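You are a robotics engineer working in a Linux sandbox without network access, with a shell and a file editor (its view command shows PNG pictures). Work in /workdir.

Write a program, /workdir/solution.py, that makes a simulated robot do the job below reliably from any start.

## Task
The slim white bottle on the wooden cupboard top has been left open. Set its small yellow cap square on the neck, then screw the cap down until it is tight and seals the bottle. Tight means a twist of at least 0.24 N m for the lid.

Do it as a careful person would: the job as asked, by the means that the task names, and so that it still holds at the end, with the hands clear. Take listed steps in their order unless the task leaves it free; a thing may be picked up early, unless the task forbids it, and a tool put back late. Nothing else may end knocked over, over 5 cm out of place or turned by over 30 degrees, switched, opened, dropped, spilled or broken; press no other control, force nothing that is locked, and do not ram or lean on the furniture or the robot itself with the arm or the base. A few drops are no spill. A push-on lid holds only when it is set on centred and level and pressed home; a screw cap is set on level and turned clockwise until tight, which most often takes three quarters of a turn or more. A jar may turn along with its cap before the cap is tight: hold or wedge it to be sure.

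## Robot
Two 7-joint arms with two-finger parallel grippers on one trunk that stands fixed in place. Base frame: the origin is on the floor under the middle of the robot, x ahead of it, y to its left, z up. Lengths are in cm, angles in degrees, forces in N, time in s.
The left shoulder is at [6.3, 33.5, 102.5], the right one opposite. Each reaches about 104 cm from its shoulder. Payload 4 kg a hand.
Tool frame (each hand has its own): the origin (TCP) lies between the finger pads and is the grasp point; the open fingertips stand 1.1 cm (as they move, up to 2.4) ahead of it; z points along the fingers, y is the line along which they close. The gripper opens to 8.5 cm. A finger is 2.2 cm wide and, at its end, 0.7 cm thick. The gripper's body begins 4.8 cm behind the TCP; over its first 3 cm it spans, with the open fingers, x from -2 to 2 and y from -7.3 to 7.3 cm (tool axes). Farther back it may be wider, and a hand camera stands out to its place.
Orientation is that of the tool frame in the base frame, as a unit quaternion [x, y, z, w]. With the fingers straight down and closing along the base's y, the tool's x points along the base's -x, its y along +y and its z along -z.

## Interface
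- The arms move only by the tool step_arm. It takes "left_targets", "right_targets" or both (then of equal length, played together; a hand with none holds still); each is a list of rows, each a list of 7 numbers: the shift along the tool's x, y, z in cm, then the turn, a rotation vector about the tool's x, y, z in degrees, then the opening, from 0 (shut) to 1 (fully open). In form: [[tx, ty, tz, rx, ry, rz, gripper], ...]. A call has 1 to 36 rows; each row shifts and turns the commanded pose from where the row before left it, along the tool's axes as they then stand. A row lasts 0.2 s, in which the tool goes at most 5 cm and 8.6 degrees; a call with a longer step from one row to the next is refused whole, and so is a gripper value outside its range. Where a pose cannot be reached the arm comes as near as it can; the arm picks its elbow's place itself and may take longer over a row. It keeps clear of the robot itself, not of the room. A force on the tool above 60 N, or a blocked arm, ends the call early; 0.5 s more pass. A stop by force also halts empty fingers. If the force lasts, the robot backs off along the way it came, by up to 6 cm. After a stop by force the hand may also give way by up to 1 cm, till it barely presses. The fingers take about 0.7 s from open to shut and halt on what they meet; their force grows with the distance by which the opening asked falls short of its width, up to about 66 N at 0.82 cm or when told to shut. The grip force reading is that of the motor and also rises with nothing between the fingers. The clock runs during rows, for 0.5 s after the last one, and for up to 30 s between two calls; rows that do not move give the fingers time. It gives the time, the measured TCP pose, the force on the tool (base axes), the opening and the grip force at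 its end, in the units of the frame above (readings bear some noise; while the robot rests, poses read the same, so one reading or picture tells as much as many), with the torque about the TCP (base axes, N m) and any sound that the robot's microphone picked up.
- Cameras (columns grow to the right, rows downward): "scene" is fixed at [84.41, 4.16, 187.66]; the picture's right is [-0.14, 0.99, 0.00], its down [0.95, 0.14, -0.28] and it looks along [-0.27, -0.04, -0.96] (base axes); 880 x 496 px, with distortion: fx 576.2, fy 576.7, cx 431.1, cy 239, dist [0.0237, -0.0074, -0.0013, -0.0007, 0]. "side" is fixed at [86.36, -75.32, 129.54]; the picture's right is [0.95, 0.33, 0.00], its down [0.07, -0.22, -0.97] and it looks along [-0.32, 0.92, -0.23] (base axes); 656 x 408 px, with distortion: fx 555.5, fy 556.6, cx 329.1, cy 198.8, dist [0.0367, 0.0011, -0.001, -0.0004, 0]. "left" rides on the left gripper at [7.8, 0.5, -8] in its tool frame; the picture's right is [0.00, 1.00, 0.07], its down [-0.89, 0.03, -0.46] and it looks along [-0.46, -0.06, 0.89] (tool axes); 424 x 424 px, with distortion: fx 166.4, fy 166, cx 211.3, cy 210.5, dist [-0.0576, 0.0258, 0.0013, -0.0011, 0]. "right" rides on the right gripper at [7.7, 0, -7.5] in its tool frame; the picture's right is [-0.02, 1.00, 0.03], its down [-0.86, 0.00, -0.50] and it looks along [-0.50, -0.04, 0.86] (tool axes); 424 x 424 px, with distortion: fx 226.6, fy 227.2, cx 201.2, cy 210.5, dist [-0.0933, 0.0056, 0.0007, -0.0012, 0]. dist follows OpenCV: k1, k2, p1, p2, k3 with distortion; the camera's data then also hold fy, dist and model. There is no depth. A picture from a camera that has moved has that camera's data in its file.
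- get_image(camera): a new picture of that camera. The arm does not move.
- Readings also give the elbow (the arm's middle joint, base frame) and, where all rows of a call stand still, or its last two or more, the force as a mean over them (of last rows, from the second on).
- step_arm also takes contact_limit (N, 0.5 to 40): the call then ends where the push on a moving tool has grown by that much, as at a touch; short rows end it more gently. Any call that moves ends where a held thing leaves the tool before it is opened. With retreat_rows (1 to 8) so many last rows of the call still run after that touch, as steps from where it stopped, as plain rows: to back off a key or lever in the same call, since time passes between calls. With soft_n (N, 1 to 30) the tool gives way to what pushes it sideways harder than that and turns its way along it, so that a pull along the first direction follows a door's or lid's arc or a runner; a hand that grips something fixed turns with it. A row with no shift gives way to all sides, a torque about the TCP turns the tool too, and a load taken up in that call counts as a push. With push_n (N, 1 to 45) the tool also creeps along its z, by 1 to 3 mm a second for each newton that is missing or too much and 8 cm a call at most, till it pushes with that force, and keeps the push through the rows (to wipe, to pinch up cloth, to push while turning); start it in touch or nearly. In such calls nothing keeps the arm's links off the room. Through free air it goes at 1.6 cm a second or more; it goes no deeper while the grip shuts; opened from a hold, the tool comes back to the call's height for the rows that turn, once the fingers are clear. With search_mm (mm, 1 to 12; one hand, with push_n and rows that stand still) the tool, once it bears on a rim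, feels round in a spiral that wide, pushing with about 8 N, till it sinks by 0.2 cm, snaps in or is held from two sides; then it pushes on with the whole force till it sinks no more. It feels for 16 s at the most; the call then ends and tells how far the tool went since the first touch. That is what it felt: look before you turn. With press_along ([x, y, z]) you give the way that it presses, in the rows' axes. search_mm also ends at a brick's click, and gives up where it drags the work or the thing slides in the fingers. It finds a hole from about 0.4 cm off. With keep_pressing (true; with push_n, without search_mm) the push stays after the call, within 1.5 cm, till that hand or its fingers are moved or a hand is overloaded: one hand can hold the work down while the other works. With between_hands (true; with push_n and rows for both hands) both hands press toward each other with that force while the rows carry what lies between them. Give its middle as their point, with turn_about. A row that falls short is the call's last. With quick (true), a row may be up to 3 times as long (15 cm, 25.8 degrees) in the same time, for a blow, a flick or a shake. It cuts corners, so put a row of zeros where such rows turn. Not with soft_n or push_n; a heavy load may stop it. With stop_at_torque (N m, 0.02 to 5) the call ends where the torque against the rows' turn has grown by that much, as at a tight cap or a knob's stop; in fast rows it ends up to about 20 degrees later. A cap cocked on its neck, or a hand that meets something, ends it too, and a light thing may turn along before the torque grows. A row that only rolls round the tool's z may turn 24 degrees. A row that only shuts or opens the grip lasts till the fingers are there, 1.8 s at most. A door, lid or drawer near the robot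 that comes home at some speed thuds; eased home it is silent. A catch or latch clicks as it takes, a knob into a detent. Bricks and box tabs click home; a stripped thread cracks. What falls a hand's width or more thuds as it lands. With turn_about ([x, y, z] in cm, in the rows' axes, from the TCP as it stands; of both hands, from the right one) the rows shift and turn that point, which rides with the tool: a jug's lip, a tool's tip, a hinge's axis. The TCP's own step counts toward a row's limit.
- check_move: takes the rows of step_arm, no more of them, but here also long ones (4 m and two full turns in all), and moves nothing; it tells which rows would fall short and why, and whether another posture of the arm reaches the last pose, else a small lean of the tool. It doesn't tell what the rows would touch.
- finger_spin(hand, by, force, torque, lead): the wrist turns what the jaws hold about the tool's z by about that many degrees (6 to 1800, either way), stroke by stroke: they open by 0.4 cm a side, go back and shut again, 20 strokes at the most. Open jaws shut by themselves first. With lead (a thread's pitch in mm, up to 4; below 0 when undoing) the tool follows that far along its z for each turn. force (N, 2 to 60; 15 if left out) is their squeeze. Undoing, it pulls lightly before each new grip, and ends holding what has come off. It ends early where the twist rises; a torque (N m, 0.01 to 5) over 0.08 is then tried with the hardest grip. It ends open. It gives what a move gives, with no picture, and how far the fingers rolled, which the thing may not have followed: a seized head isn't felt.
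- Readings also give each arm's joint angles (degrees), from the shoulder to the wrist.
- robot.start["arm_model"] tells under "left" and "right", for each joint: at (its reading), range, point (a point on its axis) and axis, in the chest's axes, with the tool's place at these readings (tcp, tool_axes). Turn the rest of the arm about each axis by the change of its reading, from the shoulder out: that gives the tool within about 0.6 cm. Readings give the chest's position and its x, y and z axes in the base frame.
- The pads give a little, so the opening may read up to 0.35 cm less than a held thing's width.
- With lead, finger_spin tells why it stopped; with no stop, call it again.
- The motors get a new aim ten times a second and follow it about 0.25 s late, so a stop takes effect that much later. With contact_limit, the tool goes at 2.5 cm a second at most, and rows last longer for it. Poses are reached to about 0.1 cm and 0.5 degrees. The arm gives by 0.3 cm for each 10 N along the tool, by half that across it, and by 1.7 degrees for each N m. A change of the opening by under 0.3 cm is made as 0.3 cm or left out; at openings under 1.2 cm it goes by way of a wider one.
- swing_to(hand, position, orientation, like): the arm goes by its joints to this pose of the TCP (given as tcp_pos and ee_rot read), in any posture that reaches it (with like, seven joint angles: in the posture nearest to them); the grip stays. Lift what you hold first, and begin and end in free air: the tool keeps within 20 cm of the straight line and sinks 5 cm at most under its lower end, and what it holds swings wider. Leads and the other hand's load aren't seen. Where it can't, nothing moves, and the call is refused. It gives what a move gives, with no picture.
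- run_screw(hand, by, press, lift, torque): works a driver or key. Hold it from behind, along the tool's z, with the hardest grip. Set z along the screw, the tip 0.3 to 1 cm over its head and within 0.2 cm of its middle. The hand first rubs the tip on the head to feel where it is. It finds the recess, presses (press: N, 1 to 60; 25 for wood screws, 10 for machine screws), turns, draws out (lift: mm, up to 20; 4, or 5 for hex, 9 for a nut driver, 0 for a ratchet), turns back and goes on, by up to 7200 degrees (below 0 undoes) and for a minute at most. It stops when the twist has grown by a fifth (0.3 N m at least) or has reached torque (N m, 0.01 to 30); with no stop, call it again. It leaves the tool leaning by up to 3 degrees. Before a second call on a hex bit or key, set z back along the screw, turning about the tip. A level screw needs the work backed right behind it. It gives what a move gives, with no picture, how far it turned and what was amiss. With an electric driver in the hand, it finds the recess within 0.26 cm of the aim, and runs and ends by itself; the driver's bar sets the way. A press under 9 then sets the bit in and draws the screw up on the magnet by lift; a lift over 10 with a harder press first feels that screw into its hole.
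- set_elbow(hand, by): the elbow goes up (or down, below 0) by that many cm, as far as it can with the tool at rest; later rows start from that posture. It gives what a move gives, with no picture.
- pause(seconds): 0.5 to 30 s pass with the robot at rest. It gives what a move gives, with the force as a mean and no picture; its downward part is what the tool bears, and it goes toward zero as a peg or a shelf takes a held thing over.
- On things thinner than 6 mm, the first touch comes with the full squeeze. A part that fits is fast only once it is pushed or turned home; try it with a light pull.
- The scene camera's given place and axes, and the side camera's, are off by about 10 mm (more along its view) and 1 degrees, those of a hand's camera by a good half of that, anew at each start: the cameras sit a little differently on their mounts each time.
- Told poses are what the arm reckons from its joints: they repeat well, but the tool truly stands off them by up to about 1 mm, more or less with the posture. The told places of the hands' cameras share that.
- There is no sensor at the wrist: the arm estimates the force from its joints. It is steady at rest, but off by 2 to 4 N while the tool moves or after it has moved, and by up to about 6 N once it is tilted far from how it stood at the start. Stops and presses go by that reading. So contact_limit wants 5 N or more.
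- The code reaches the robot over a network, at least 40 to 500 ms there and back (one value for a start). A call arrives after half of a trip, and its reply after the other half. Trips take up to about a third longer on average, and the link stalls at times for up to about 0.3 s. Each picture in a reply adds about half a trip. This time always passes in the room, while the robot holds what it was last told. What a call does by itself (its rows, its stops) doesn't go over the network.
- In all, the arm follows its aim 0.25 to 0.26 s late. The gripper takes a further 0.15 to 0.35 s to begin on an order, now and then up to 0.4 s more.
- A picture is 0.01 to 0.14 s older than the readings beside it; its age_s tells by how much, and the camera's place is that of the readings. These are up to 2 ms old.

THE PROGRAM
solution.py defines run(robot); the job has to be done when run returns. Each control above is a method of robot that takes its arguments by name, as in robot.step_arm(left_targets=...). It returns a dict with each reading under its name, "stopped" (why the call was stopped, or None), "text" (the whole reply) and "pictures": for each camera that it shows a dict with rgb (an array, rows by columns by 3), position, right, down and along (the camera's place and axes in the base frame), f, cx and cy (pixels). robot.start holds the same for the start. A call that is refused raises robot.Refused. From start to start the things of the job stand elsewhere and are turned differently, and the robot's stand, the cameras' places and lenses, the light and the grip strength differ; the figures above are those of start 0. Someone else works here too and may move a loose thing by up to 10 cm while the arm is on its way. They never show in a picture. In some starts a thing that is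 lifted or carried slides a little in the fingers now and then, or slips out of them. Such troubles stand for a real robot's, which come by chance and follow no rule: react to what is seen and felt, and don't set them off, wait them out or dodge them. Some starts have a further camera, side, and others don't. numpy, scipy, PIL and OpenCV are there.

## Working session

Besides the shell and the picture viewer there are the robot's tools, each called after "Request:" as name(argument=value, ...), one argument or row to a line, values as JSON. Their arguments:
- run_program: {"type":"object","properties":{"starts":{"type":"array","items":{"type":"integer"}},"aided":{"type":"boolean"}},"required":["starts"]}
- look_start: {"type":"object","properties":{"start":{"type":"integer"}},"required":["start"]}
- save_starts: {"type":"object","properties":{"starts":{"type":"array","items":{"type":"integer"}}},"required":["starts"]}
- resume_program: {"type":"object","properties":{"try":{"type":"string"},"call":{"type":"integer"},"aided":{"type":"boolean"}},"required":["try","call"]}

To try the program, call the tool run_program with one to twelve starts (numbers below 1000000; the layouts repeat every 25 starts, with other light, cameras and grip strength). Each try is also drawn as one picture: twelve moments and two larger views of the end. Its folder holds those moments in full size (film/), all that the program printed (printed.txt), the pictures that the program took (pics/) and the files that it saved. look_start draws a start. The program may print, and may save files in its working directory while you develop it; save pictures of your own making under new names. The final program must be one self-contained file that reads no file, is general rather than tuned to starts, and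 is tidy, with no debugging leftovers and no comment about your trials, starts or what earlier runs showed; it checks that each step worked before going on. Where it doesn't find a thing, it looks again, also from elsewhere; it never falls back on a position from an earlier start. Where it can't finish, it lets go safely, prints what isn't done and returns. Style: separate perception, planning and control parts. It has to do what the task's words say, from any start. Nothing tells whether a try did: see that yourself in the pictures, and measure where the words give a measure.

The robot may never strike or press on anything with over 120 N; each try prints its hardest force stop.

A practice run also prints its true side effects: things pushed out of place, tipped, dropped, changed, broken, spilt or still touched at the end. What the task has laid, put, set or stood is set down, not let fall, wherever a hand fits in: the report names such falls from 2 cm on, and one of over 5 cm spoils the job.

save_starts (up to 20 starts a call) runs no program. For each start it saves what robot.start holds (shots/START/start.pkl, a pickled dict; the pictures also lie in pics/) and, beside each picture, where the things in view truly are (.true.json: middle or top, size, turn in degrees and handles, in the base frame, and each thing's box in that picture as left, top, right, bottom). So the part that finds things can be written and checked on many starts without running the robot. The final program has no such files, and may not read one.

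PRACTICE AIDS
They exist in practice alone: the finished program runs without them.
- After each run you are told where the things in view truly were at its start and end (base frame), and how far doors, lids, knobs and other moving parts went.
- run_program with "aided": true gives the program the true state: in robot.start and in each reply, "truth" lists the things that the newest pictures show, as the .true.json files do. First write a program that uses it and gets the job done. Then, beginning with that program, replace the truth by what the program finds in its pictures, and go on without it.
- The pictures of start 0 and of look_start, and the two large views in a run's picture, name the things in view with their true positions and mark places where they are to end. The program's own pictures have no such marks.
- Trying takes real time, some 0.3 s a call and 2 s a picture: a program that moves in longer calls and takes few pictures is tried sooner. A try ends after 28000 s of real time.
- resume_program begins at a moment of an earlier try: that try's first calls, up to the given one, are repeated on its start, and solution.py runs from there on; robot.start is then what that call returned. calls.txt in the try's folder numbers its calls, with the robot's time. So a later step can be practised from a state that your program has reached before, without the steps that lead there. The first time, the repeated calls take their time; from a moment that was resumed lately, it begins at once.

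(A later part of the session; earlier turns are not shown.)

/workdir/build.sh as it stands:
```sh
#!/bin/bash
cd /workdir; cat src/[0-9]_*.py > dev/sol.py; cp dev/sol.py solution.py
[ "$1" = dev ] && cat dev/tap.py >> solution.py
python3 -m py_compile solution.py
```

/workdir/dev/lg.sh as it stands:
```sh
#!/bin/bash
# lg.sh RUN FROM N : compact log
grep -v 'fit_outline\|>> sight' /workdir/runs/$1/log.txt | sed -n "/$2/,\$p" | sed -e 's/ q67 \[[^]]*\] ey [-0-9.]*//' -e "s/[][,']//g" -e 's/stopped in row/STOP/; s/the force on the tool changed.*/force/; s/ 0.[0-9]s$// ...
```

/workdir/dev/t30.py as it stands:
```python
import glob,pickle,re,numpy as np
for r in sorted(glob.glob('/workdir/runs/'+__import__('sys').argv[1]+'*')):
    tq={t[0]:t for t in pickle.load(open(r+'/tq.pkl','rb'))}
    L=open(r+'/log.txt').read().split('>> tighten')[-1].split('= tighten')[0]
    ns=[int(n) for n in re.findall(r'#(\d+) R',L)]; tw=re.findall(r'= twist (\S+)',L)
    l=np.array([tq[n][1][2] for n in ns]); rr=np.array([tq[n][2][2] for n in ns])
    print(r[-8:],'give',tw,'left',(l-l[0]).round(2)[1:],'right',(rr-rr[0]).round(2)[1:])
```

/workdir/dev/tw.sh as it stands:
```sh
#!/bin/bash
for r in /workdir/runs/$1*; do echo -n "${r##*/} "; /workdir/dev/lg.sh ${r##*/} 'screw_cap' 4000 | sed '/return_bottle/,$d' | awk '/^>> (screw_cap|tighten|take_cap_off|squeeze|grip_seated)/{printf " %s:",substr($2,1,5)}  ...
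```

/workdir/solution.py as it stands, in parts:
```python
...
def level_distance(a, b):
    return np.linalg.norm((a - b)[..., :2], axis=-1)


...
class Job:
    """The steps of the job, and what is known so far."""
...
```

Request:
run_program(
  starts=[103,102,108,110,111,113,114,115,120,121,122,124],
)

```text
start 103: the program ran to its end; ended at 176 s after 95 calls; force stops 0; side effects: none; picture: runs/045_start103/film.png
truly, at the start (base frame, cm): micellar water bottle middle [56.9, -15.5, 97.7], turned -128.0 degrees; teaspoon middle [56.1, -35.9, 91.7], turned -180.0 degrees; mug middle [54.4, -45.6, 95.8], turned -80.0 degrees
truly, at the end (base frame, cm): micellar water bottle middle [57.1, -15.8, 97.7], turned -136.0 degrees; lid middle [57.1, -15.8, 103.8], turned 131.0 degrees; lid middle [81.0, 6.0, 98.5], turned -82.0 degrees; lid middle [82.9, 10.8, 98.5], turned -151.0 degrees; oil dropper bottle middle [81.0, 6.0, 95.0], turned -82.0 degrees; oil dropper bottle middle [82.9, 10.8, 95.0], turned -151.0 degrees; scent diffuser mist key middle [84.3, 24.7, 94.7], slid to -0.0 (shut 0.0, open 0.2); scent diffuser lid middle [92.8, 26.7, 103.8], turned to -0.0 degrees (shut 0.0, open 80.0); scent diffuser middle [91.1, 26.9, 96.2], turned -96.0 degrees; teaspoon middle [56.1, -35.9, 91.7], turned -180.0 degrees
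truly, parts that move: scent diffuser mist key slides from 0 (shut) to 2 (open) mm: -0 at the start, -0 to -0 on the way, -0 at the end; scent diffuser lid turns from 0 (shut) to 80 (open) degrees: -0 at the start, -0 to -0 on the way, -0 at the end
The cap is tight: 0.46 N m after 279 degrees.
Done: the bottle stands closed in its place.

start 102: the program ran to its end; ended at 169 s after 97 calls; force stops 0; side effects: none; picture: runs/045_start102/film.png
truly, at the start (base frame, cm): micellar water bottle middle [67.0, 5.4, 97.3], turned 44.0 degrees; teaspoon middle [66.4, -25.9, 91.3], turned 172.0 degrees; mug middle [68.0, -35.2, 95.4], turned -40.0 degrees; lid middle [77.4, 24.4, 98.1], turned -121.0 degrees; lid middle [78.3, 17.6, 98.1], turned -78.0 degrees; lid middle [74.5, -7.2, 91.5], turned 95.0 degrees; oil dropper bottle middle [77.4, 24.4, 94.6], turned -121.0 degrees; oil dropper bottle middle [78.3, 17.6, 94.6], turned -78.0 degrees
truly, at the end (base frame, cm): micellar water bottle middle [66.9, 5.4, 97.3], turned 44.0 degrees; lid middle [66.9, 5.4, 103.4], turned -176.0 degrees; lid middle [78.3, 17.6, 98.1], turned -78.0 degrees; lid middle [77.4, 24.4, 98.1], turned -121.0 degrees; oil dropper bottle middle [78.3, 17.6, 94.6], turned -78.0 degrees; oil dropper bottle middle [77.4, 24.4, 94.6], turned -121.0 degrees; scent diffuser mist key middle [77.7, 37.2, 94.3], slid to -0.0 (shut 0.0, open 0.2); scent diffuser lid middle [85.7, 40.6, 103.4], turned to -0.0 degrees (shut 0.0, open 80.0); scent diffuser middle [83.9, 40.5, 95.8], turned -87.0 degrees; teaspoon middle [66.4, -25.9, 91.3], turned 172.0 degrees; mug middle [68.0, -35.2, 95.4], turned -40.0 degrees; camomile box middle [97.4, 22.9, 145.6], turned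 -90.0 degrees
truly, parts that move: scent diffuser mist key slides from 0 (shut) to 2 (open) mm: -0 at the start, -0 to -0 on the way, -0 at the end; scent diffuser lid turns from 0 (shut) to 80 (open) degrees: -0 at the start, -0 to -0 on the way, -0 at the end
The cap is tight: 0.47 N m after 271 degrees.
Done: the bottle stands closed in its place.

start 108: the program ran to its end; ended at 206 s after 109 calls; force stops 0; side effects: none; picture: runs/045_start108/film.png
truly, at the start (base frame, cm): micellar water bottle middle [76.2, -17.6, 98.4], turned -46.0 degrees; teaspoon middle [58.2, -34.1, 92.5], turned 176.0 degrees; mug middle [59.0, -47.6, 96.5], turned -128.0 degrees; lid middle [66.1, -19.1, 92.7], turned 83.0 degrees
truly, at the end (base frame, cm): micellar water bottle middle [76.2, -17.6, 98.4], turned -55.0 degrees; scent diffuser mist key middle [81.1, 24.6, 95.5], slid to -0.0 (shut 0.0, open 0.2); lid middle [87.3, 4.9, 99.2], turned -119.0 degrees; scent diffuser lid middle [89.6, 26.8, 104.6], turned to -0.0 degrees (shut 0.0, open 80.0); lid middle [89.7, 10.4, 99.2], turned -125.0 degrees; oil dropper bottle middle [87.3, 4.9, 95.8], turned -119.0 degrees; oil dropper bottle middle [89.7, 10.4, 95.8], turned -125.0 degrees; scent diffuser middle [87.8, 27.0, 97.0], turned -95.0 degrees; lid middle [76.2, -17.6, 104.5], turned 167.0 degrees; teaspoon middle [58.2, -34.1, 92.5], turned 176.0 degrees; scent diffuser plug middle [107.5, 16.2, 103.3], turned -95.0 degrees
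truly, parts that move: scent diffuser mist key slides from 0 (shut) to 2 (open) mm: -0 at the start, -0 to -0 on the way, -0 at the end; scent diffuser lid turns from 0 (shut) to 80 (open) degrees: -0 at the start, -0 to -0 on the way, -0 at the end
The cap is tight: 0.50 N m after 274 degrees.
Done: the bottle stands closed in its place.

start 110: the program ran to its end; ended at 199 s after 109 calls; force stops 0; side effects: none; picture: runs/045_start110/film.png
truly, at the start (base frame, cm): micellar water bottle middle [77.8, 10.6, 97.4], turned -45.0 degrees; teaspoon middle [56.9, -28.3, 91.4], turned -162.0 degrees; lid middle [71.1, -1.5, 91.6], turned 41.0 degrees
truly, at the end (base frame, cm): micellar water bottle middle [77.9, 10.5, 97.4], turned -46.0 degrees; lid middle [77.9, 10.5, 103.5], turned 134.0 degrees; lid middle [87.2, 19.2, 98.2], turned -139.0 degrees; lid middle [88.1, 12.5, 98.2], turned -117.0 degrees; oil dropper bottle middle [87.2, 19.2, 94.7], turned -139.0 degrees; oil dropper bottle middle [88.1, 12.5, 94.7], turned -117.0 degrees; scent diffuser mist key middle [84.3, 33.0, 94.4], slid to -0.0 (shut 0.0, open 0.2); scent diffuser lid middle [92.6, 35.5, 103.5], turned to -0.0 degrees (shut 0.0, open 80.0); teaspoon middle [56.9, -28.3, 91.4], turned -162.0 degrees; scent diffuser middle [90.9, 35.6, 95.9], turned -94.0 degrees
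truly, parts that move: scent diffuser mist key slides from 0 (shut) to 2 (open) mm: -0 at the start, -0 to -0 on the way, -0 at the end; scent diffuser lid turns from 0 (shut) to 80 (open) degrees: -0 at the start, -0 to -0 on the way, -0 at the end; kettle lid turns from 0 (shut) to 82 (open) degrees: -0 at the start, -0 to -0 on the way, -0 at the end
The cap is tight: 0.47 N m after 273 degrees.
Done: the bottle stands closed in its place.

start 111: the program ran to its end; ended at 200 s after 99 calls; force stops 0; side effects: none; picture: runs/045_start111/film.png
truly, at the start (base frame, cm): micellar water bottle middle [87.5, -18.7, 97.5], turned 22.0 degrees; mug middle [59.4, -49.0, 95.6], turned -104.0 degrees; teaspoon middle [65.3, -39.8, 91.6], turned 146.0 degrees; lid middle [70.7, -20.7, 91.8], turned 74.0 degrees
truly, at the end (base frame, cm): micellar water bottle middle [87.6, -18.7, 97.5], turned 22.0 degrees; scent diffuser mist key middle [87.3, 21.1, 94.6], slid to -0.0 (shut 0.0, open 0.2); scent diffuser lid middle [95.6, 23.6, 103.7], turned to -0.0 degrees (shut 0.0, open 80.0); lid middle [96.1, 6.4, 98.3], turned -64.0 degrees; lid middle [94.8, 0.7, 98.3], turned -48.0 degrees; scent diffuser middle [93.9, 23.7, 96.1], turned -93.0 degrees; oil dropper bottle middle [96.1, 6.4, 94.9], turned -64.0 degrees; oil dropper bottle middle [94.8, 0.7, 94.9], turned -48.0 degrees; lid middle [87.6, -18.7, 103.6], turned 176.0 degrees
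truly, parts that move: scent diffuser mist key slides from 0 (shut) to 2 (open) mm: -0 at the start, -0 to -0 on the way, -0 at the end; scent diffuser lid turns from 0 (shut) to 80 (open) degrees: -0 at the start, -0 to -0 on the way, -0 at the end
The cap is tight: 0.52 N m after 272 degrees.
Done: the bottle stands closed in its place.

start 113: the program ran to its end; ended at 219 s after 109 calls; force stops 0; side effects: none; picture: runs/045_start113/film.png
truly, at the start (base frame, cm): micellar water bottle middle [92.3, 4.5, 97.9], turned 141.0 degrees; teaspoon middle [61.1, -27.3, 92.0], turned 174.0 degrees; lid middle [67.9, -0.4, 92.2], turned 129.0 degrees; mug middle [65.8, -36.6, 96.0], turned -107.0 degrees; scent diffuser mist key middle [78.4, 34.1, 95.0], slid to -0.0 (shut 0.0, open 0.2)
truly, at the end (base frame, cm): micellar water bottle middle [91.8, 4.7, 97.9], turned 139.0 degrees; lid middle [91.8, 4.7, 104.0], turned -128.0 degrees; scent diffuser mist key middle [78.4, 34.1, 95.0], slid to -0.0 (shut 0.0, open 0.2); scent diffuser lid middle [86.6, 37.1, 104.1], turned to -0.0 degrees (shut 0.0, open 80.0); scent diffuser middle [84.8, 37.1, 96.5], turned -90.0 degrees; teaspoon middle [61.1, -27.3, 92.0], turned 174.0 degrees; lid middle [102.6, 14.4, 98.7], turned -120.0 degrees; mug middle [65.8, -36.6, 96.0], turned -107.0 degrees; lid middle [103.3, 21.0, 98.7], turned -59.0 degrees; oil dropper bottle middle [102.6, 14.4, 95.3], turned -120.0 degrees; camomile box middle [97.4, 18.8, 146.3], turned -93.0 degrees
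truly, parts that move: scent diffuser mist key slides from 0 (shut) to 2 (open) mm: -0 at the start, -0 to -0 on the way, -0 at the end; scent diffuser lid turns from 0 (shut) to 80 (open) degrees: -0 at the start, -0 to -0 on the way, -0 at the end
The cap is tight: 0.70 N m after 272 degrees.
Done: the bottle stands closed in its place.

start 114: the program ran to its end; ended at 200 s after 99 calls; force stops 0; side effects: none; picture: runs/045_start114/film.png
truly, at the start (base frame, cm): micellar water bottle middle [68.2, -1.0, 98.0], turned 8.0 degrees; teaspoon middle [54.1, -35.3, 92.1], turned -174.0 degrees; mug middle [54.4, -50.5, 96.1], turned -75.0 degrees; lid middle [70.3, -8.4, 92.3], turned 54.0 degrees; air conditioner control warmer key middle [17.2, 53.4, 128.4], slid to -0.0 (shut 0.0, open 0.2)
truly, at the end (base frame, cm): micellar water bottle middle [68.3, -1.1, 98.0], turned -2.0 degrees; lid middle [68.3, -1.1, 104.1], turned 130.0 degrees; lid middle [76.1, 10.7, 98.8], turned -120.0 degrees; lid middle [77.8, 5.2, 98.8], turned -125.0 degrees; oil dropper bottle middle [76.1, 10.7, 95.4], turned -120.0 degrees; oil dropper bottle middle [77.8, 5.2, 95.4], turned -125.0 degrees; scent diffuser mist key middle [82.7, 24.1, 95.1], slid to -0.0 (shut 0.0, open 0.2); scent diffuser lid middle [91.1, 26.2, 104.2], turned to -0.0 degrees (shut 0.0, open 80.0); scent diffuser middle [89.4, 26.4, 96.6], turned -96.0 degrees; teaspoon middle [54.1, -35.3, 92.1], turned -174.0 degrees
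truly, parts that move: air conditioner control warmer key slides from 0 (shut) to 2 (open) mm: -0 at the start, -0 to -0 on the way, -0 at the end; scent diffuser mist key slides from 0 (shut) to 2 (open) mm: -0 at the start, -0 to -0 on the way, -0 at the end; scent diffuser lid turns from 0 (shut) to 80 (open) degrees: -0 at the start, -0 to -0 on the way, -0 at the end
The cap is tight: 0.50 N m after 283 degrees.
Done: the bottle stands closed in its place.

start 115: the program ran to its end; ended at 251 s after 112 calls; force stops 0; side effects: none; picture: runs/045_start115/film.png
truly, at the start (base frame, cm): micellar water bottle middle [84.3, 4.1, 98.4], turned 20.0 degrees; teaspoon middle [66.4, -18.1, 92.5], turned 157.0 degrees
truly, at the end (base frame, cm): micellar water bottle middle [84.3, 4.0, 98.4], turned 18.0 degrees; lid middle [84.3, 4.0, 104.5], turned 165.0 degrees; scent diffuser mist key middle [73.8, 43.2, 95.5], slid to -0.0 (shut 0.0, open 0.2); teaspoon middle [66.4, -18.1, 92.5], turned 157.0 degrees; scent diffuser lid middle [81.6, 47.2, 104.6], turned to -0.0 degrees (shut 0.0, open 80.0); mint tea box middle [96.2, 18.6, 144.3], turned 2.0 degrees; scent diffuser middle [79.9, 47.0, 97.0], turned -83.0 degrees; lid middle [101.2, 26.3, 99.2], turned -111.0 degrees; mug middle [66.6, -38.1, 96.5], turned -54.0 degrees; lid middle [99.8, 32.9, 99.2], turned -68.0 degrees; oil dropper bottle middle [101.2, 26.3, 95.8], turned -111.0 degrees
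truly, parts that move: scent diffuser mist key slides from 0 (shut) to 2 (open) mm: -0 at the start, -0 to -0 on the way, -0 at the end; scent diffuser lid turns from 0 (shut) to 80 (open) degrees: -0 at the start, -0 to -0 on the way, -0 at the end; kettle lid turns from 0 (shut) to 82 (open) degrees: -0 at the start, -0 to -0 on the way, -0 at the end
The cap is tight: 0.51 N m after 273 degrees.
Done: the bottle stands closed in its place.

start 120: the program ran to its end; ended at 249 s after 118 calls; force stops 0; side effects: none; picture: runs/045_start120/film.png
truly, at the start (base frame, cm): micellar water bottle middle [59.5, 5.4, 98.1], turned -90.0 degrees; teaspoon middle [58.8, -27.3, 92.2], turned -176.0 degrees; mug middle [64.4, -37.1, 96.2], turned -89.0 degrees
truly, at the end (base frame, cm): micellar water bottle middle [59.7, 5.2, 98.1], turned -92.0 degrees; lid middle [59.7, 5.2, 104.2], turned -138.0 degrees; lid middle [89.0, 21.4, 98.9], turned -116.0 degrees; lid middle [86.9, 26.4, 98.9], turned -90.0 degrees; oil dropper bottle middle [89.0, 21.4, 95.5], turned -116.0 degrees; oil dropper bottle middle [86.9, 26.4, 95.5], turned -90.0 degrees; scent diffuser mist key middle [75.9, 39.7, 95.2], slid to -0.0 (shut 0.0, open 0.2); scent diffuser lid middle [83.8, 43.4, 104.3], turned to -0.0 degrees (shut 0.0, open 80.0); teaspoon middle [58.8, -27.3, 92.2], turned -176.0 degrees; scent diffuser middle [82.1, 43.2, 96.7], turned -85.0 degrees; mug middle [64.4, -37.1, 96.2], turned -89.0 degrees; mint tea box middle [97.4, 14.3, 146.5], turned -90.0 degrees
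truly, parts that move: scent diffuser mist key slides from 0 (shut) to 2 (open) mm: -0 at the start, -0 to -0 on the way, -0 at the end; scent diffuser lid turns from 0 (shut) to 80 (open) degrees: -0 at the start, -0 to -0 on the way, -0 at the end; kettle lid turns from 0 (shut) to 82 (open) degrees: -0 at the start, -0 to -0 on the way, -0 at the end
The cap is tight: 0.54 N m after 274 degrees.
Done: the bottle stands closed in its place.

start 121: the program ran to its end; ended at 189 s after 110 calls; force stops 0; side effects: none; picture: runs/045_start121/film.png
truly, at the start (base frame, cm): micellar water bottle middle [72.4, 7.3, 97.4], turned 63.0 degrees; mug middle [65.5, -21.2, 95.5], turned -140.0 degrees; teaspoon middle [72.7, -12.7, 91.4], turned 175.0 degrees
truly, at the end (base frame, cm): micellar water bottle middle [72.5, 7.3, 97.4], turned 66.0 degrees; lid middle [72.5, 7.3, 103.5], turned -157.0 degrees; teaspoon middle [72.7, -12.7, 91.4], turned 175.0 degrees; lid middle [93.0, 29.5, 98.2], turned -45.0 degrees; mug middle [65.5, -21.2, 95.5], turned -140.0 degrees; oil dropper bottle middle [93.0, 29.5, 94.7], turned -45.0 degrees; lid middle [94.0, 35.4, 98.2], turned -104.0 degrees; oil dropper bottle middle [94.0, 35.4, 94.7], turned -104.0 degrees
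truly, parts that move: kettle lid turns from 0 (shut) to 82 (open) degrees: -0 at the start, -0 to -0 on the way, -0 at the end; scent diffuser mist key slides from 0 (shut) to 2 (open) mm: -0 at the start, -0 to -0 on the way, -0 at the end
The cap is tight: 0.62 N m after 273 degrees.
Done: the bottle stands closed in its place.

start 122: the program ran to its end; ended at 169 s after 102 calls; force stops 0; side effects: none; picture: runs/045_start122/film.png
truly, at the start (base frame, cm): micellar water bottle middle [68.0, 2.8, 97.2], turned 152.0 degrees; teaspoon middle [55.6, -33.3, 91.2], turned -160.0 degrees; lid middle [67.1, -7.0, 91.4], turned 32.0 degrees; mug middle [51.4, -45.6, 95.3], turned -143.0 degrees
truly, at the end (base frame, cm): micellar water bottle middle [68.2, 2.7, 97.2], turned 151.0 degrees; lid middle [68.2, 2.7, 103.3], turned 119.0 degrees; lid middle [80.1, 13.7, 98.0], turned -64.0 degrees; lid middle [79.3, 7.3, 98.0], turned -111.0 degrees; oil dropper bottle middle [80.1, 13.7, 94.5], turned -64.0 degrees; oil dropper bottle middle [79.3, 7.3, 94.5], turned -111.0 degrees; scent diffuser mist key middle [81.1, 27.1, 94.2], slid to -0.0 (shut 0.0, open 0.2); scent diffuser lid middle [89.5, 29.5, 103.3], turned to -0.0 degrees (shut 0.0, open 80.0); scent diffuser middle [87.8, 29.6, 95.7], turned -94.0 degrees; teaspoon middle [55.6, -33.3, 91.2], turned -160.0 degrees
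truly, parts that move: scent diffuser mist key slides from 0 (shut) to 2 (open) mm: -0 at the start, -0 to -0 on the way, -0 at the end; scent diffuser lid turns from 0 (shut) to 80 (open) degrees: -0 at the start, -0 to -0 on the way, -0 at the end; kettle lid turns from 0 (shut) to 82 (open) degrees: -0 at the start, -0 to -0 on the way, -0 at the end
The cap is tight: 0.58 N m after 272 degrees.
Done: the bottle stands closed in its place.

start 124: the program ran to its end; ended at 207 s after 109 calls; force stops 0; side effects: none; picture: runs/045_start124/film.png
truly, at the start (base frame, cm): micellar water bottle middle [63.4, 2.3, 97.9], turned 6.0 degrees; teaspoon middle [60.5, -22.7, 91.9], turned 153.0 degrees; mug middle [61.4, -33.4, 96.0], turned -81.0 degrees
truly, at the end (base frame, cm): micellar water bottle middle [63.1, 2.5, 97.9], turned -4.0 degrees; lid middle [63.1, 2.5, 104.0], turned 150.0 degrees; lid middle [75.8, 21.2, 98.7], turned -93.0 degrees; lid middle [75.7, 27.2, 98.7], turned -78.0 degrees; oil dropper bottle middle [75.8, 21.2, 95.2], turned -93.0 degrees; oil dropper bottle middle [75.7, 27.2, 95.2], turned -78.0 degrees; scent diffuser mist key middle [77.4, 40.0, 94.9], slid to -0.0 (shut 0.0, open 0.2); teaspoon middle [60.5, -22.7, 91.9], turned 153.0 degrees; scent diffuser lid middle [85.3, 43.9, 104.0], turned to -0.0 degrees (shut 0.0, open 80.0); mug middle [61.4, -33.4, 96.0], turned -81.0 degrees; scent diffuser middle [83.5, 43.7, 96.4], turned -84.0 degrees; mint tea box middle [99.5, 15.1, 143.5], turned -89.0 degrees
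truly, parts that move: scent diffuser mist key slides from 0 (shut) to 2 (open) mm: -0 at the start, -0 to -0 on the way, -0 at the end; scent diffuser lid turns from 0 (shut) to 80 (open) degrees: -0 at the start, -0 to -0 on the way, -0 at the end
The cap is tight: 0.49 N m after 283 degrees.
Done: the bottle stands closed in its place.
```

```bash
cd /workdir/dev && python3 t30.py 045; ./tw.sh 045
```

```text
start102 give ['0.49', '0.02'] left [-0.01 -0.53 -0.11] right [-0.02  0.46 -0.05]
start103 give ['0.16', '0.46', '-0.11'] left [-0.01 -0.21 -0.52  0.08] right [-0.01  0.06  0.34 -0.17]
start108 give ['0.28', '0.50', '-0.15'] left [ 0.03 -0.1  -0.3   0.35] right [-0.01  0.38  0.6  -0.05]
start110 give ['0.29', '0.52', '0.04'] left [-0.04 -0.26 -0.46 -0.12] right [-0.02  0.29  0.49  0.01]
start111 give ['0.42', '0.52', '-0.06'] left [-0.02 -0.27 -0.35  0.22] right [-0.02  0.5   0.62  0.05]
start113 give ['0.16', '0.39', '0.70', '-0.01'] left [-0.02 -0.16 -0.4  -0.63 -0.1 ] right [ 0.03  0.03  0.23  0.64 -0.23]
start114 give ['0.43', '0.50', '-0.06'] left [ 0.01 -0.42 -0.53 -0.03] right [ 0.    0.49  0.61 -0.15]
start115 give ['0.51', '-0.01'] left [ 0.03 -0.5   0.1 ] right [0.   0.52 0.02]
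start120 give ['0.29', '0.55', '0.00'] left [ 0.   -0.31 -0.59 -0.05] right [ 0.    0.24  0.47 -0.04]
start121 give ['0.40', '0.62', '-0.01'] left [-0.04 -0.43 -0.59  0.04] right [ 0.    0.31  0.52 -0.11]
start122 give ['0.33', '0.41', '0.58', '-0.17'] left [-0.01 -0.12 -0.16 -0.35  0.35] right [ 0.    0.39  0.55  0.72 -0.09]
start124 give ['0.31', '0.43', '0.49', '-0.11'] left [-0.01 -0.33 -0.48 -0.52  0.13] right [-0.01  0.22  0.33  0.34 -0.16]
045_start102  screw: grip_: tight:
045_start103  screw: grip_: S tight:
045_start108  screw: grip_: S tight:
045_start110  screw: grip_: S tight:
045_start111  screw: grip_: tight:
045_start113  screw: grip_: tight:
045_start114  screw: grip_: S tight:
045_start115  screw: grip_: S tight:
045_start120  screw: grip_: S tight:
045_start121  screw: grip_: S tight:
045_start122  screw: grip_: tight:
045_start124  screw: grip_: S tight:
```

```bash
cd /workdir && cat dev/flip.py; cat dev/drop2.py
```

```text
# first turn the cap upside down by lying about its axis, then let the program recover
_ex, _end, _put = Job.examine_cap, Job.examine_end, Job.put_cap_down
def _ex2(self):
    _ex(self)
    if getattr(self, 'nput', 0) == 0 and self.loose_cap.upright: self.loose_cap.axis = -UP
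def _end2(self, expected):
    n = getattr(self, 'nput', 0)
    _end(self, UP); c = self.loose_cap
    _say('  END', n, c.axis, 'truth', {1: -1, 2: 1, 4: 1, 5: -1}.get(n))
    _end(self, expected)
def _put2(self, axes):
    _put(self, axes); self.nput = getattr(self, 'nput', 0) + 1
Job.examine_cap, Job.examine_end, Job.put_cap_down = _ex2, _end2, _put2


_neck = Job.sight_neck
def _drop(self, guess):
    if getattr(self, 'ndrop', 0) >= 1: return _neck(self, guess)
    self.ndrop = 1
    rng = np.random.default_rng(int(self.home[0].sum() * 1000))
    d = rng.uniform(0.6, 2.5) * level_direction(heading_of(self.left.pose.axes[:, 2]) + 180 + rng.uniform(-60, 60)); print('TEST drop', d)
    self.right.move(self.right.pose.shifted(d))
    self.right.set_opening(3.3)
    raise Slip("test drop")
Job.sight_neck = _drop
```

```bash
cd /workdir && cat > dev/blind.py <<'EOF'


# the real cap is ruled out, as if it were gone
_spots, _scan, _gone = cap_spots, Job.scan_for_cap, []
def cap_spots(top, ruled_out):
    s = _spots(top, ruled_out)
    for g in _gone: s = s[level_distance(s, g) > 5]
    return s
def _scan2(self, least):
    if not _gone:
        _scan(self, least); _gone.append(self.loose_cap.middle); self.loose_cap = None
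    return _scan(self, least)
Job.scan_for_cap = _scan2
EOF
./build.sh dev && cat dev/blind.py >> solution.py
```

```text
(no output)
```

Request:
run_program(
  starts=[121,60,228,125],
  aided=true,
)

```text
start 121: the program ran to its end; ended at 108 s after 77 calls; force stops 0; side effects: none; picture: runs/046_start121/film.png
truly, at the start (base frame, cm): micellar water bottle middle [72.4, 7.3, 97.4], turned 63.0 degrees; mug middle [65.5, -21.2, 95.5], turned -140.0 degrees; teaspoon middle [72.7, -12.7, 91.4], turned 175.0 degrees
truly, at the end (base frame, cm): micellar water bottle middle [72.5, 7.4, 97.4], turned 64.0 degrees; lid middle [81.6, 5.3, 91.6], turned 119.0 degrees; teaspoon middle [72.7, -12.7, 91.4], turned 175.0 degrees; lid middle [93.0, 29.5, 98.2], turned -45.0 degrees; mug middle [65.5, -21.2, 95.5], turned -140.0 degrees; oil dropper bottle middle [93.0, 29.5, 94.7], turned -45.0 degrees; lid middle [94.0, 35.4, 98.2], turned -104.0 degrees; oil dropper bottle middle [94.0, 35.4, 94.7], turned -104.0 degrees
truly, parts that move: kettle lid turns from 0 (shut) to 82 (open) degrees: -0 at the start, -0 to -0 on the way, -0 at the end; scent diffuser mist key slides from 0 (shut) to 2 (open) mm: -0 at the start, -0 to -0 on the way, -0 at the end
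Not done: the cap is not on the bottle (the cap is nowhere to be seen on the top).

start 60: the program ran to its end; ended at 122 s after 77 calls; force stops 0; side effects: none; picture: runs/046_start60/film.png
truly, at the start (base frame, cm): micellar water bottle middle [77.8, 10.6, 97.4], turned -45.0 degrees; teaspoon middle [56.9, -28.3, 91.4], turned -162.0 degrees; lid middle [71.1, -1.5, 91.6], turned 41.0 degrees
truly, at the end (base frame, cm): micellar water bottle middle [77.9, 10.5, 97.4], turned -45.0 degrees; lid middle [87.2, 19.2, 98.2], turned -139.0 degrees; lid middle [71.1, -1.5, 91.6], turned 41.0 degrees; lid middle [88.1, 12.5, 98.2], turned -117.0 degrees; oil dropper bottle middle [87.2, 19.2, 94.7], turned -139.0 degrees; oil dropper bottle middle [88.1, 12.5, 94.7], turned -117.0 degrees; scent diffuser mist key middle [84.3, 33.0, 94.4], slid to -0.0 (shut 0.0, open 0.2); scent diffuser lid middle [92.6, 35.5, 103.5], turned to -0.0 degrees (shut 0.0, open 80.0); teaspoon middle [56.9, -28.3, 91.4], turned -162.0 degrees; scent diffuser middle [90.9, 35.6, 95.9], turned -94.0 degrees
truly, parts that move: scent diffuser mist key slides from 0 (shut) to 2 (open) mm: -0 at the start, -0 to -0 on the way, -0 at the end; scent diffuser lid turns from 0 (shut) to 80 (open) degrees: -0 at the start, -0 to -0 on the way, -0 at the end; kettle lid turns from 0 (shut) to 82 (open) degrees: -0 at the start, -0 to -0 on the way, -0 at the end
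Not done: the cap is not on the bottle (the cap is nowhere to be seen on the top).

start 228: the program ran to its end; ended at 303 s after 195 calls; force stops 0; side effects: none; picture: runs/046_start228/film.png
truly, at the start (base frame, cm): micellar water bottle middle [56.9, -15.5, 97.7], turned -128.0 degrees; mug middle [54.4, -45.6, 95.8], turned -80.0 degrees; teaspoon middle [56.1, -35.9, 91.7], turned -180.0 degrees
truly, at the end (base frame, cm): micellar water bottle middle [56.9, -15.5, 97.7], turned -129.0 degrees; lid middle [81.0, 6.0, 98.5], turned -82.0 degrees; lid middle [82.9, 10.8, 98.5], turned -151.0 degrees; oil dropper bottle middle [81.0, 6.0, 95.0], turned -82.0 degrees; oil dropper bottle middle [82.9, 10.8, 95.0], turned -151.0 degrees; scent diffuser mist key middle [84.3, 24.7, 94.7], slid to -0.0 (shut 0.0, open 0.2); scent diffuser lid middle [92.8, 26.7, 103.8], turned to -0.0 degrees (shut 0.0, open 80.0); lid middle [75.2, -10.4, 91.9], turned 65.0 degrees; scent diffuser middle [91.1, 26.9, 96.2], turned -96.0 degrees; teaspoon middle [56.1, -35.9, 91.7], turned -180.0 degrees
truly, parts that move: scent diffuser mist key slides from 0 (shut) to 2 (open) mm: -0 at the start, -0 to -0 on the way, -0 at the end; scent diffuser lid turns from 0 (shut) to 80 (open) degrees: -0 at the start, -0 to -0 on the way, -0 at the end
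Trying again: the cap is not where it was
Trying again: the cap is not where it was
Not done: the cap is not on the bottle (the cap is out of the right hand's reach).

start 125: the program ran to its end; ended at 132 s after 77 calls; force stops 0; side effects: none; picture: runs/046_start125/film.png
truly, at the start (base frame, cm): micellar water bottle middle [87.6, -4.3, 97.8], turned -103.0 degrees
truly, at the end (base frame, cm): micellar water bottle middle [87.6, -4.3, 97.8], turned -104.0 degrees; scent diffuser mist key middle [82.5, 28.4, 94.8], slid to -0.0 (shut 0.0, open 0.2); scent diffuser lid middle [90.7, 31.5, 103.9], turned to -0.0 degrees (shut 0.0, open 80.0); lid middle [95.9, 4.4, 98.6], turned -135.0 degrees; scent diffuser middle [88.9, 31.4, 96.3], turned -89.0 degrees; lid middle [97.3, 10.2, 98.6], turned -130.0 degrees; lid middle [75.5, -13.3, 92.0], turned 133.0 degrees; oil dropper bottle middle [95.9, 4.4, 95.1], turned -135.0 degrees; oil dropper bottle middle [97.3, 10.2, 95.1], turned -130.0 degrees; teaspoon middle [65.6, -31.9, 91.8], turned 155.0 degrees
truly, parts that move: scent diffuser mist key slides from 0 (shut) to 2 (open) mm: -0 at the start, -0 to -0 on the way, -0 at the end; scent diffuser lid turns from 0 (shut) to 80 (open) degrees: -0 at the start, -0 to -0 on the way, -0 at the end
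Not done: the cap is not on the bottle (the cap is nowhere to be seen on the top).
```

```bash
cd /workdir && ./build.sh dev && cat dev/flip.py >> solution.py
```

```text
(no output)
```

Request:
run_program(
  starts=[126,127,130,131,109],
  aided=true,
)

```text
start 126: the program ran to its end; ended at 547 s after 249 calls; force stops 0; side effects: none; picture: runs/047_start126/film.png
truly, at the start (base frame, cm): micellar water bottle middle [60.0, 2.9, 97.8], turned 115.0 degrees; teaspoon middle [69.5, -26.4, 91.8], turned 162.0 degrees; mug middle [64.4, -42.0, 95.9], turned -63.0 degrees; lid middle [71.6, -1.7, 92.0], turned 58.0 degrees
truly, at the end (base frame, cm): micellar water bottle middle [60.6, 1.2, 97.8], turned 117.0 degrees; lid middle [60.6, 1.2, 103.9], turned -46.0 degrees; lid middle [86.5, 16.7, 98.6], turned -57.0 degrees; lid middle [87.3, 23.2, 98.6], turned -123.0 degrees; oil dropper bottle middle [86.5, 16.7, 95.1], turned -57.0 degrees; oil dropper bottle middle [87.3, 23.2, 95.1], turned -123.0 degrees; scent diffuser mist key middle [81.6, 35.9, 94.8], slid to -0.0 (shut 0.0, open 0.2); scent diffuser lid middle [89.5, 39.5, 103.9], turned to -0.0 degrees (shut 0.0, open 80.0); scent diffuser middle [87.8, 39.3, 96.3], turned -86.0 degrees; teaspoon middle [69.5, -26.4, 91.8], turned 162.0 degrees
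truly, parts that move: scent diffuser mist key slides from 0 (shut) to 2 (open) mm: -0 at the start, -0 to -0 on the way, -0 at the end; scent diffuser lid turns from 0 (shut) to 80 (open) degrees: -0 at the start, -0 to -0 on the way, -0 at the end
Trying again: a held thing left the fingers
The cap is tight: 0.52 N m after 274 degrees.
Done: the bottle stands closed in its place.

start 127: the program ran to its end; ended at 517 s after 294 calls; force stops 0; side effects: none; picture: runs/047_start127/film.png
truly, at the start (base frame, cm): micellar water bottle middle [67.0, 5.4, 97.3], turned 44.0 degrees; teaspoon middle [66.4, -25.9, 91.3], turned 172.0 degrees; lid middle [77.4, 24.4, 98.1], turned -121.0 degrees; lid middle [78.3, 17.6, 98.1], turned -78.0 degrees; oil dropper bottle middle [77.4, 24.4, 94.6], turned -121.0 degrees; oil dropper bottle middle [78.3, 17.6, 94.6], turned -78.0 degrees; mug middle [68.0, -35.2, 95.4], turned -40.0 degrees
truly, at the end (base frame, cm): micellar water bottle middle [67.1, 5.3, 97.3], turned 43.0 degrees; lid middle [67.1, 5.3, 103.4], turned 179.0 degrees; lid middle [78.3, 17.6, 98.1], turned -78.0 degrees; lid middle [77.4, 24.4, 98.1], turned -121.0 degrees; oil dropper bottle middle [78.3, 17.6, 94.6], turned -78.0 degrees; oil dropper bottle middle [77.4, 24.4, 94.6], turned -121.0 degrees; scent diffuser mist key middle [77.7, 37.2, 94.3], slid to -0.0 (shut 0.0, open 0.2); scent diffuser lid middle [85.7, 40.6, 103.4], turned to -0.0 degrees (shut 0.0, open 80.0); scent diffuser middle [83.9, 40.5, 95.8], turned -87.0 degrees; teaspoon middle [66.4, -25.9, 91.3], turned 172.0 degrees; mug middle [68.0, -35.2, 95.4], turned -40.0 degrees; mint tea box middle [98.4, 11.2, 145.6], turned -92.0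 degrees; camomile box middle [97.4, 22.9, 145.6], turned -90.0 degrees
truly, parts that move: scent diffuser mist key slides from 0 (shut) to 2 (open) mm: -0 at the start, -0 to -0 on the way, -0 at the end; scent diffuser lid turns from 0 (shut) to 80 (open) degrees: -0 at the start, -0 to -0 on the way, -0 at the end
The cap is tight: 0.52 N m after 273 degrees.
Done: the bottle stands closed in its place.

start 130: the program ran to its end; ended at 597 s after 294 calls; force stops 0; side effects: none; picture: runs/047_start130/film.png
truly, at the start (base frame, cm): micellar water bottle middle [84.3, -19.4, 96.9], turned -2.0 degrees
truly, at the end (base frame, cm): micellar water bottle middle [84.4, -19.4, 96.9], turned 1.0 degrees; scent diffuser mist key middle [85.2, 25.2, 93.9], slid to -0.0 (shut 0.0, open 0.2); scent diffuser lid middle [93.3, 28.3, 103.0], turned to -0.0 degrees (shut 0.0, open 80.0); scent diffuser middle [91.6, 28.3, 95.4], turned -89.0 degrees; lid middle [100.3, 7.9, 97.7], turned -49.0 degrees; lid middle [84.4, -19.4, 103.0], turned -167.0 degrees; lid middle [100.6, 2.8, 97.7], turned -95.0 degrees; oil dropper bottle middle [100.3, 7.9, 94.2], turned -49.0 degrees; oil dropper bottle middle [100.6, 2.8, 94.2], turned -95.0 degrees
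truly, parts that move: scent diffuser mist key slides from 0 (shut) to 2 (open) mm: -0 at the start, -0 to -0 on the way, -0 at the end; scent diffuser lid turns from 0 (shut) to 80 (open) degrees: -0 at the start, -0 to -0 on the way, -0 at the end
The cap is tight: 0.49 N m after 274 degrees.
Done: the bottle stands closed in its place.

start 131: the program ran to its end; ended at 556 s after 296 calls; force stops 0; side effects: none; picture: runs/047_start131/film.png
truly, at the start (base frame, cm): micellar water bottle middle [89.9, -15.8, 97.3], turned 10.0 degrees; teaspoon middle [59.2, -30.1, 91.4], turned 158.0 degrees; mug middle [60.4, -45.7, 95.4], turned -98.0 degrees; lid middle [74.3, -13.8, 91.6], turned 82.0 degrees
truly, at the end (base frame, cm): micellar water bottle middle [89.9, -15.8, 97.3], turned 7.0 degrees; scent diffuser mist key middle [84.3, 28.2, 94.4], slid to -0.0 (shut 0.0, open 0.2); scent diffuser lid middle [92.7, 30.7, 103.5], turned to -0.0 degrees (shut 0.0, open 80.0); scent diffuser middle [90.9, 30.8, 95.9], turned -93.0 degrees; lid middle [99.1, 9.4, 98.1], turned -57.0 degrees; lid middle [98.3, 3.8, 98.1], turned -77.0 degrees; teaspoon middle [59.2, -30.1, 91.4], turned 158.0 degrees; lid middle [89.9, -15.8, 103.4], turned -171.0 degrees; oil dropper bottle middle [99.1, 9.4, 94.7], turned -57.0 degrees; oil dropper bottle middle [98.3, 3.8, 94.7], turned -77.0 degrees
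truly, parts that move: scent diffuser mist key slides from 0 (shut) to 2 (open) mm: -0 at the start, -0 to -0 on the way, -0 at the end; scent diffuser lid turns from 0 (shut) to 80 (open) degrees: -0 at the start, -0 to -0 on the way, -0 at the end
The cap is tight: 0.45 N m after 272 degrees.
Done: the bottle stands closed in its place.

start 109: the program ran to its end; ended at 638 s after 310 calls; force stops 0; side effects: none; picture: runs/047_start109/film.png
truly, at the start (base frame, cm): micellar water bottle middle [83.5, -11.7, 96.7], turned 134.0 degrees; teaspoon middle [58.5, -36.4, 90.7], turned -151.0 degrees; mug middle [56.6, -51.0, 94.8], turned -92.0 degrees; lid middle [72.2, -15.4, 90.9], turned 55.0 degrees
truly, at the end (base frame, cm): micellar water bottle middle [83.6, -11.6, 96.7], turned 132.0 degrees; scent diffuser mist key middle [83.1, 25.3, 93.7], slid to -0.0 (shut 0.0, open 0.2); scent diffuser lid middle [91.5, 27.4, 102.8], turned to -0.0 degrees (shut 0.0, open 80.0); lid middle [83.6, -11.6, 102.8], turned 152.0 degrees; scent diffuser middle [89.8, 27.6, 95.2], turned -96.0 degrees
truly, parts that move: scent diffuser mist key slides from 0 (shut) to 2 (open) mm: -0 at the start, -0 to -0 on the way, -0 at the end; scent diffuser lid turns from 0 (shut) to 80 (open) degrees: -0 at the start, -0 to -0 on the way, -0 at the end
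The cap is tight: 0.47 N m after 274 degrees.
Done: the bottle stands closed in its place.
```

```bash
cd /workdir && grep -n 'Slip\|>> carry_bottle\|tilt\|>> put_cap_down\|find_cap_lie' runs/047_start126/log.txt | cut -c1-110; dev/lg.sh 047_start126 '>> return_bottle' 16
```

```text
71:>> carry_bottle
79:  = measure_bottle_tilt 1.60 0.3s
125:  = find_cap_lie Cap([71.68 -1.63 91.92] [0. 0. 1.]) 0.7s
131:>> carry_bottle
139:  = measure_bottle_tilt 1.20 0.4s
179:>> put_cap_down
185:  ! carry_cap Slip('a held thing left the fingers')
186:  ! put_cap_down Slip('a held thing left the fingers')
187:  ! fetch_cap Slip('a held thing left the fingers')
188:  ! close_bottle Slip('a held thing left the fingers')
208:>> carry_bottle
216:  = measure_bottle_tilt 0.46 0.4s
261:  = find_cap_lie Cap([80.59 -1.23 91.95] [-0. -0. -1.]) 0.6s
267:>> carry_bottle
275:  = measure_bottle_tilt 1.10 0.4s
315:>> put_cap_down
367:  = find_cap_lie Cap([ 66.65 -10.63  92.48] [0.99 0.1  0.  ]) 0.5s
408:>> put_cap_down
459:  = find_cap_lie Cap([ 67.08 -11.04  92.47] [-1.   -0.09  0.  ]) 0.7s
500:>> put_cap_down
523:>> carry_bottle
531:  = measure_bottle_tilt 1.12 0.4s
577:  = find_cap_lie Cap([ 67.1  -11.    91.94] [0. 0. 1.]) 0.7s
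615:>> carry_bottle
623:  = measure_bottle_tilt 2.46 0.4s
734:>> carry_bottle
742:  = measure_bottle_tilt 0.00 0.5s

>> return_bottle
  = plan_route (63.13 -8.05 91.01 60.04  2.92 91.01)
>> carry_bottle
 #237 L 523.4 63.14 -8.01 99.79 F 3.4 0.7 -5.2 w 4.45 31.0
 #238 L 529.1 60.01 2.91 99.78 F 2.6 0.2 -2.2 w 4.45 31.3
>> straighten_bottle
 #239 shot 66 left (mic 60.1 2.8 98.0 114.0 17) (lid 59.0 4.2 103.9 -48.0 17)
  = measure_bottle_tilt 0.00
 #240 L 532.4 59.98 2.9 99.72 F 2.5 0.3 -1.2 w 4.45 31.2 STOP 5  force
>> release_bottle
 #241 L 534.3 59.97 2.91 99.73 F 2.1 0.5 -1.0 w 8.53 0.0
 #242 shot 67 left (mic 60.6 1.2 97.8 117.0 0) (lid 60.6 1.2 103.9 -46.0 0)
  = fit_bottle 60.64  1.21 91.08
>> withdraw
 #243 L 536.6 59.97 2.9 99.73 F 2.0 0.5 -1.0 w 8.53 0.2
```

```bash
cd /workdir && cat dev/cache.py dev/off.py; sed -n 734,743p runs/047_start126/log.txt | cut -c1-170; ls dev | tr '\n' ' '; grep -l 'measure_bottle_tilt' dev/t*.py
```

```text
import re,os,pickle,glob,sys
from off import *
def tagged(run):
    """views with .step = name of the Job method in which they were taken"""
    V=rd(run); step=None; k=0
    for l in open(f'/workdir/runs/{run}/log.txt'):
        if l.startswith('>> '): step=l[3:].strip()
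        m=re.match(r' #\d+ shot (\d+)',l)
        if m: V[int(m[1])].step=step; V[int(m[1])].name=f'{run[4:]}:{m[1]}'
    return V
RUNS=sorted(os.path.basename(r) for r in glob.glob('/workdir/runs/01[345]_*'))
import off
_f=off.find_mount_error
def _cached(vs,o):
    key='/tmp/mount_%d.pk'%int(np.asarray(vs[0].picture['rgb'],np.int64).sum())
    if not os.path.exists(key): pickle.dump(_f(vs,o),open(key,'wb'))
    return pickle.load(open(key,'rb'))
off.find_mount_error=_cached
import pickle,sys,glob,sol; from sol import *; from common import grid
np.set_printoptions(precision=2,suppress=True,linewidth=200)
class Fake:
    def __init__(s,d): s.d=d
    def get_image(s,camera): return s.d
def rd(run):
    if '/' not in run: run=sorted(glob.glob(f'/workdir/runs/{run}*'))[0]
    S=pickle.load(open(f'{run}/shots.pkl','rb')); out=[]
    mounts={}
    for h in('left','right'):
        vs=[Hand(Fake(d),d,h).tool_view() for _,c,d in S[:4] if c==h]
        mounts[h]=find_mount_error(vs,8.53)
    for tag,c,d in S:
        if c not in mounts: out.append(None); continue
        H=Hand(Fake(d),d,c); H.mount_turn,H.mount_shift=mounts[c]
        v=H.placed(H.tool_view(),H.pose); v.d=d; v.side=c; v.pose=H.pose; v.tag=tag; v.foot=v.cap=None
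        for t in d.get('truth',[]):
            if t['name'][:3]=='mic': v.foot=np.array(t['centre'])-[0,0,6.65]; v.bt=t
            if t['name']=='lid' and max(t.get('size',[0]))>2.6: v.cap=np.array(t['centre']); v.ct=t
        out.append(v)
    return out
def draw(v,shapes,around,half=60,size=400,img=None):
    im=(np.asarray(v.picture['rgb'])[...,::-1] if img is None else cv2.cvtColor(np.clip(img*255,0,255).astype(np.uint8),cv2.COLOR_GRAY2BGR))
    c=v.project(around); k=size/(2*half)
    M=np.array([[k,0,size/2-k*c[0]],[0,k,size/2-k*c[1]]])
    im=cv2.warpAffine(np.ascontiguousarray(im),M,(size,size),flags=cv2.INTER_CUBIC)
    for P,col in shapes:
        px=(v.project(P)-c)*k+size/2
        cv2.polylines(im,[cv2.convexHull((px*16).astype(np.int32))],True,col,1,cv2.LINE_AA,4)
    return im
>> carry_bottle
 #237 L 523.4 [63.14, -8.01, 99.79] F [3.4, 0.7, -5.2] w 4.45 31.0 q67 [-76.8, -27.9] ey 13.09
 #238 L 529.1 [60.01, 2.91, 99.78] F [2.6, 0.2, -2.2] w 4.45 31.3 q67 [-89.6, -23.4] ey 17.39
>> straighten_bottle
 #239 shot 66 left ('mic', [60.1, 2.8, 98.0], 114.0, 17) ('lid', [59.0, 4.2, 103.9], -48.0, 17)
  = fit_outline ([ 0.25 -0.09 -0.94 10.52] 0.22) 0.2s
  = fit_outline ([ -0.17  -0.24   0.22 -19.09] 0.26) 0.2s
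  = fit_outline ([ 0.03  0.07 -1.07 16.74] 0.59) 0.1s
  = measure_bottle_tilt 0.00 0.5s
 #240 L 532.4 [59.98, 2.9, 99.72] F [2.5, 0.3, -1.2] w 4.45 31.2 q67 [-89.8, -23.1] ey 17.52 stopped in row 5 (left hand): the force on the tool changed by as much as was
blind.py cache.py chk.py common.py drop.py drop2.py e.py e50.py e51.py e52.py ed.py explib.py flip.py kin.py lg.sh moved.py off.py per.py rel.py show.py sim2.py sim3.py sim_left.py sol.py t1.py t10.py t11.py t12.py t13.py t14.py t15.py t16.py t17.py t18.py t19.py t2.py t3.py t30.py t31.py t4.py t5.py t6.py t7.py t8.py t9.py t_cal.py t_cal2.py t_mount.py tap.py tops.pk tw.sh v.py dev/t13.py
```

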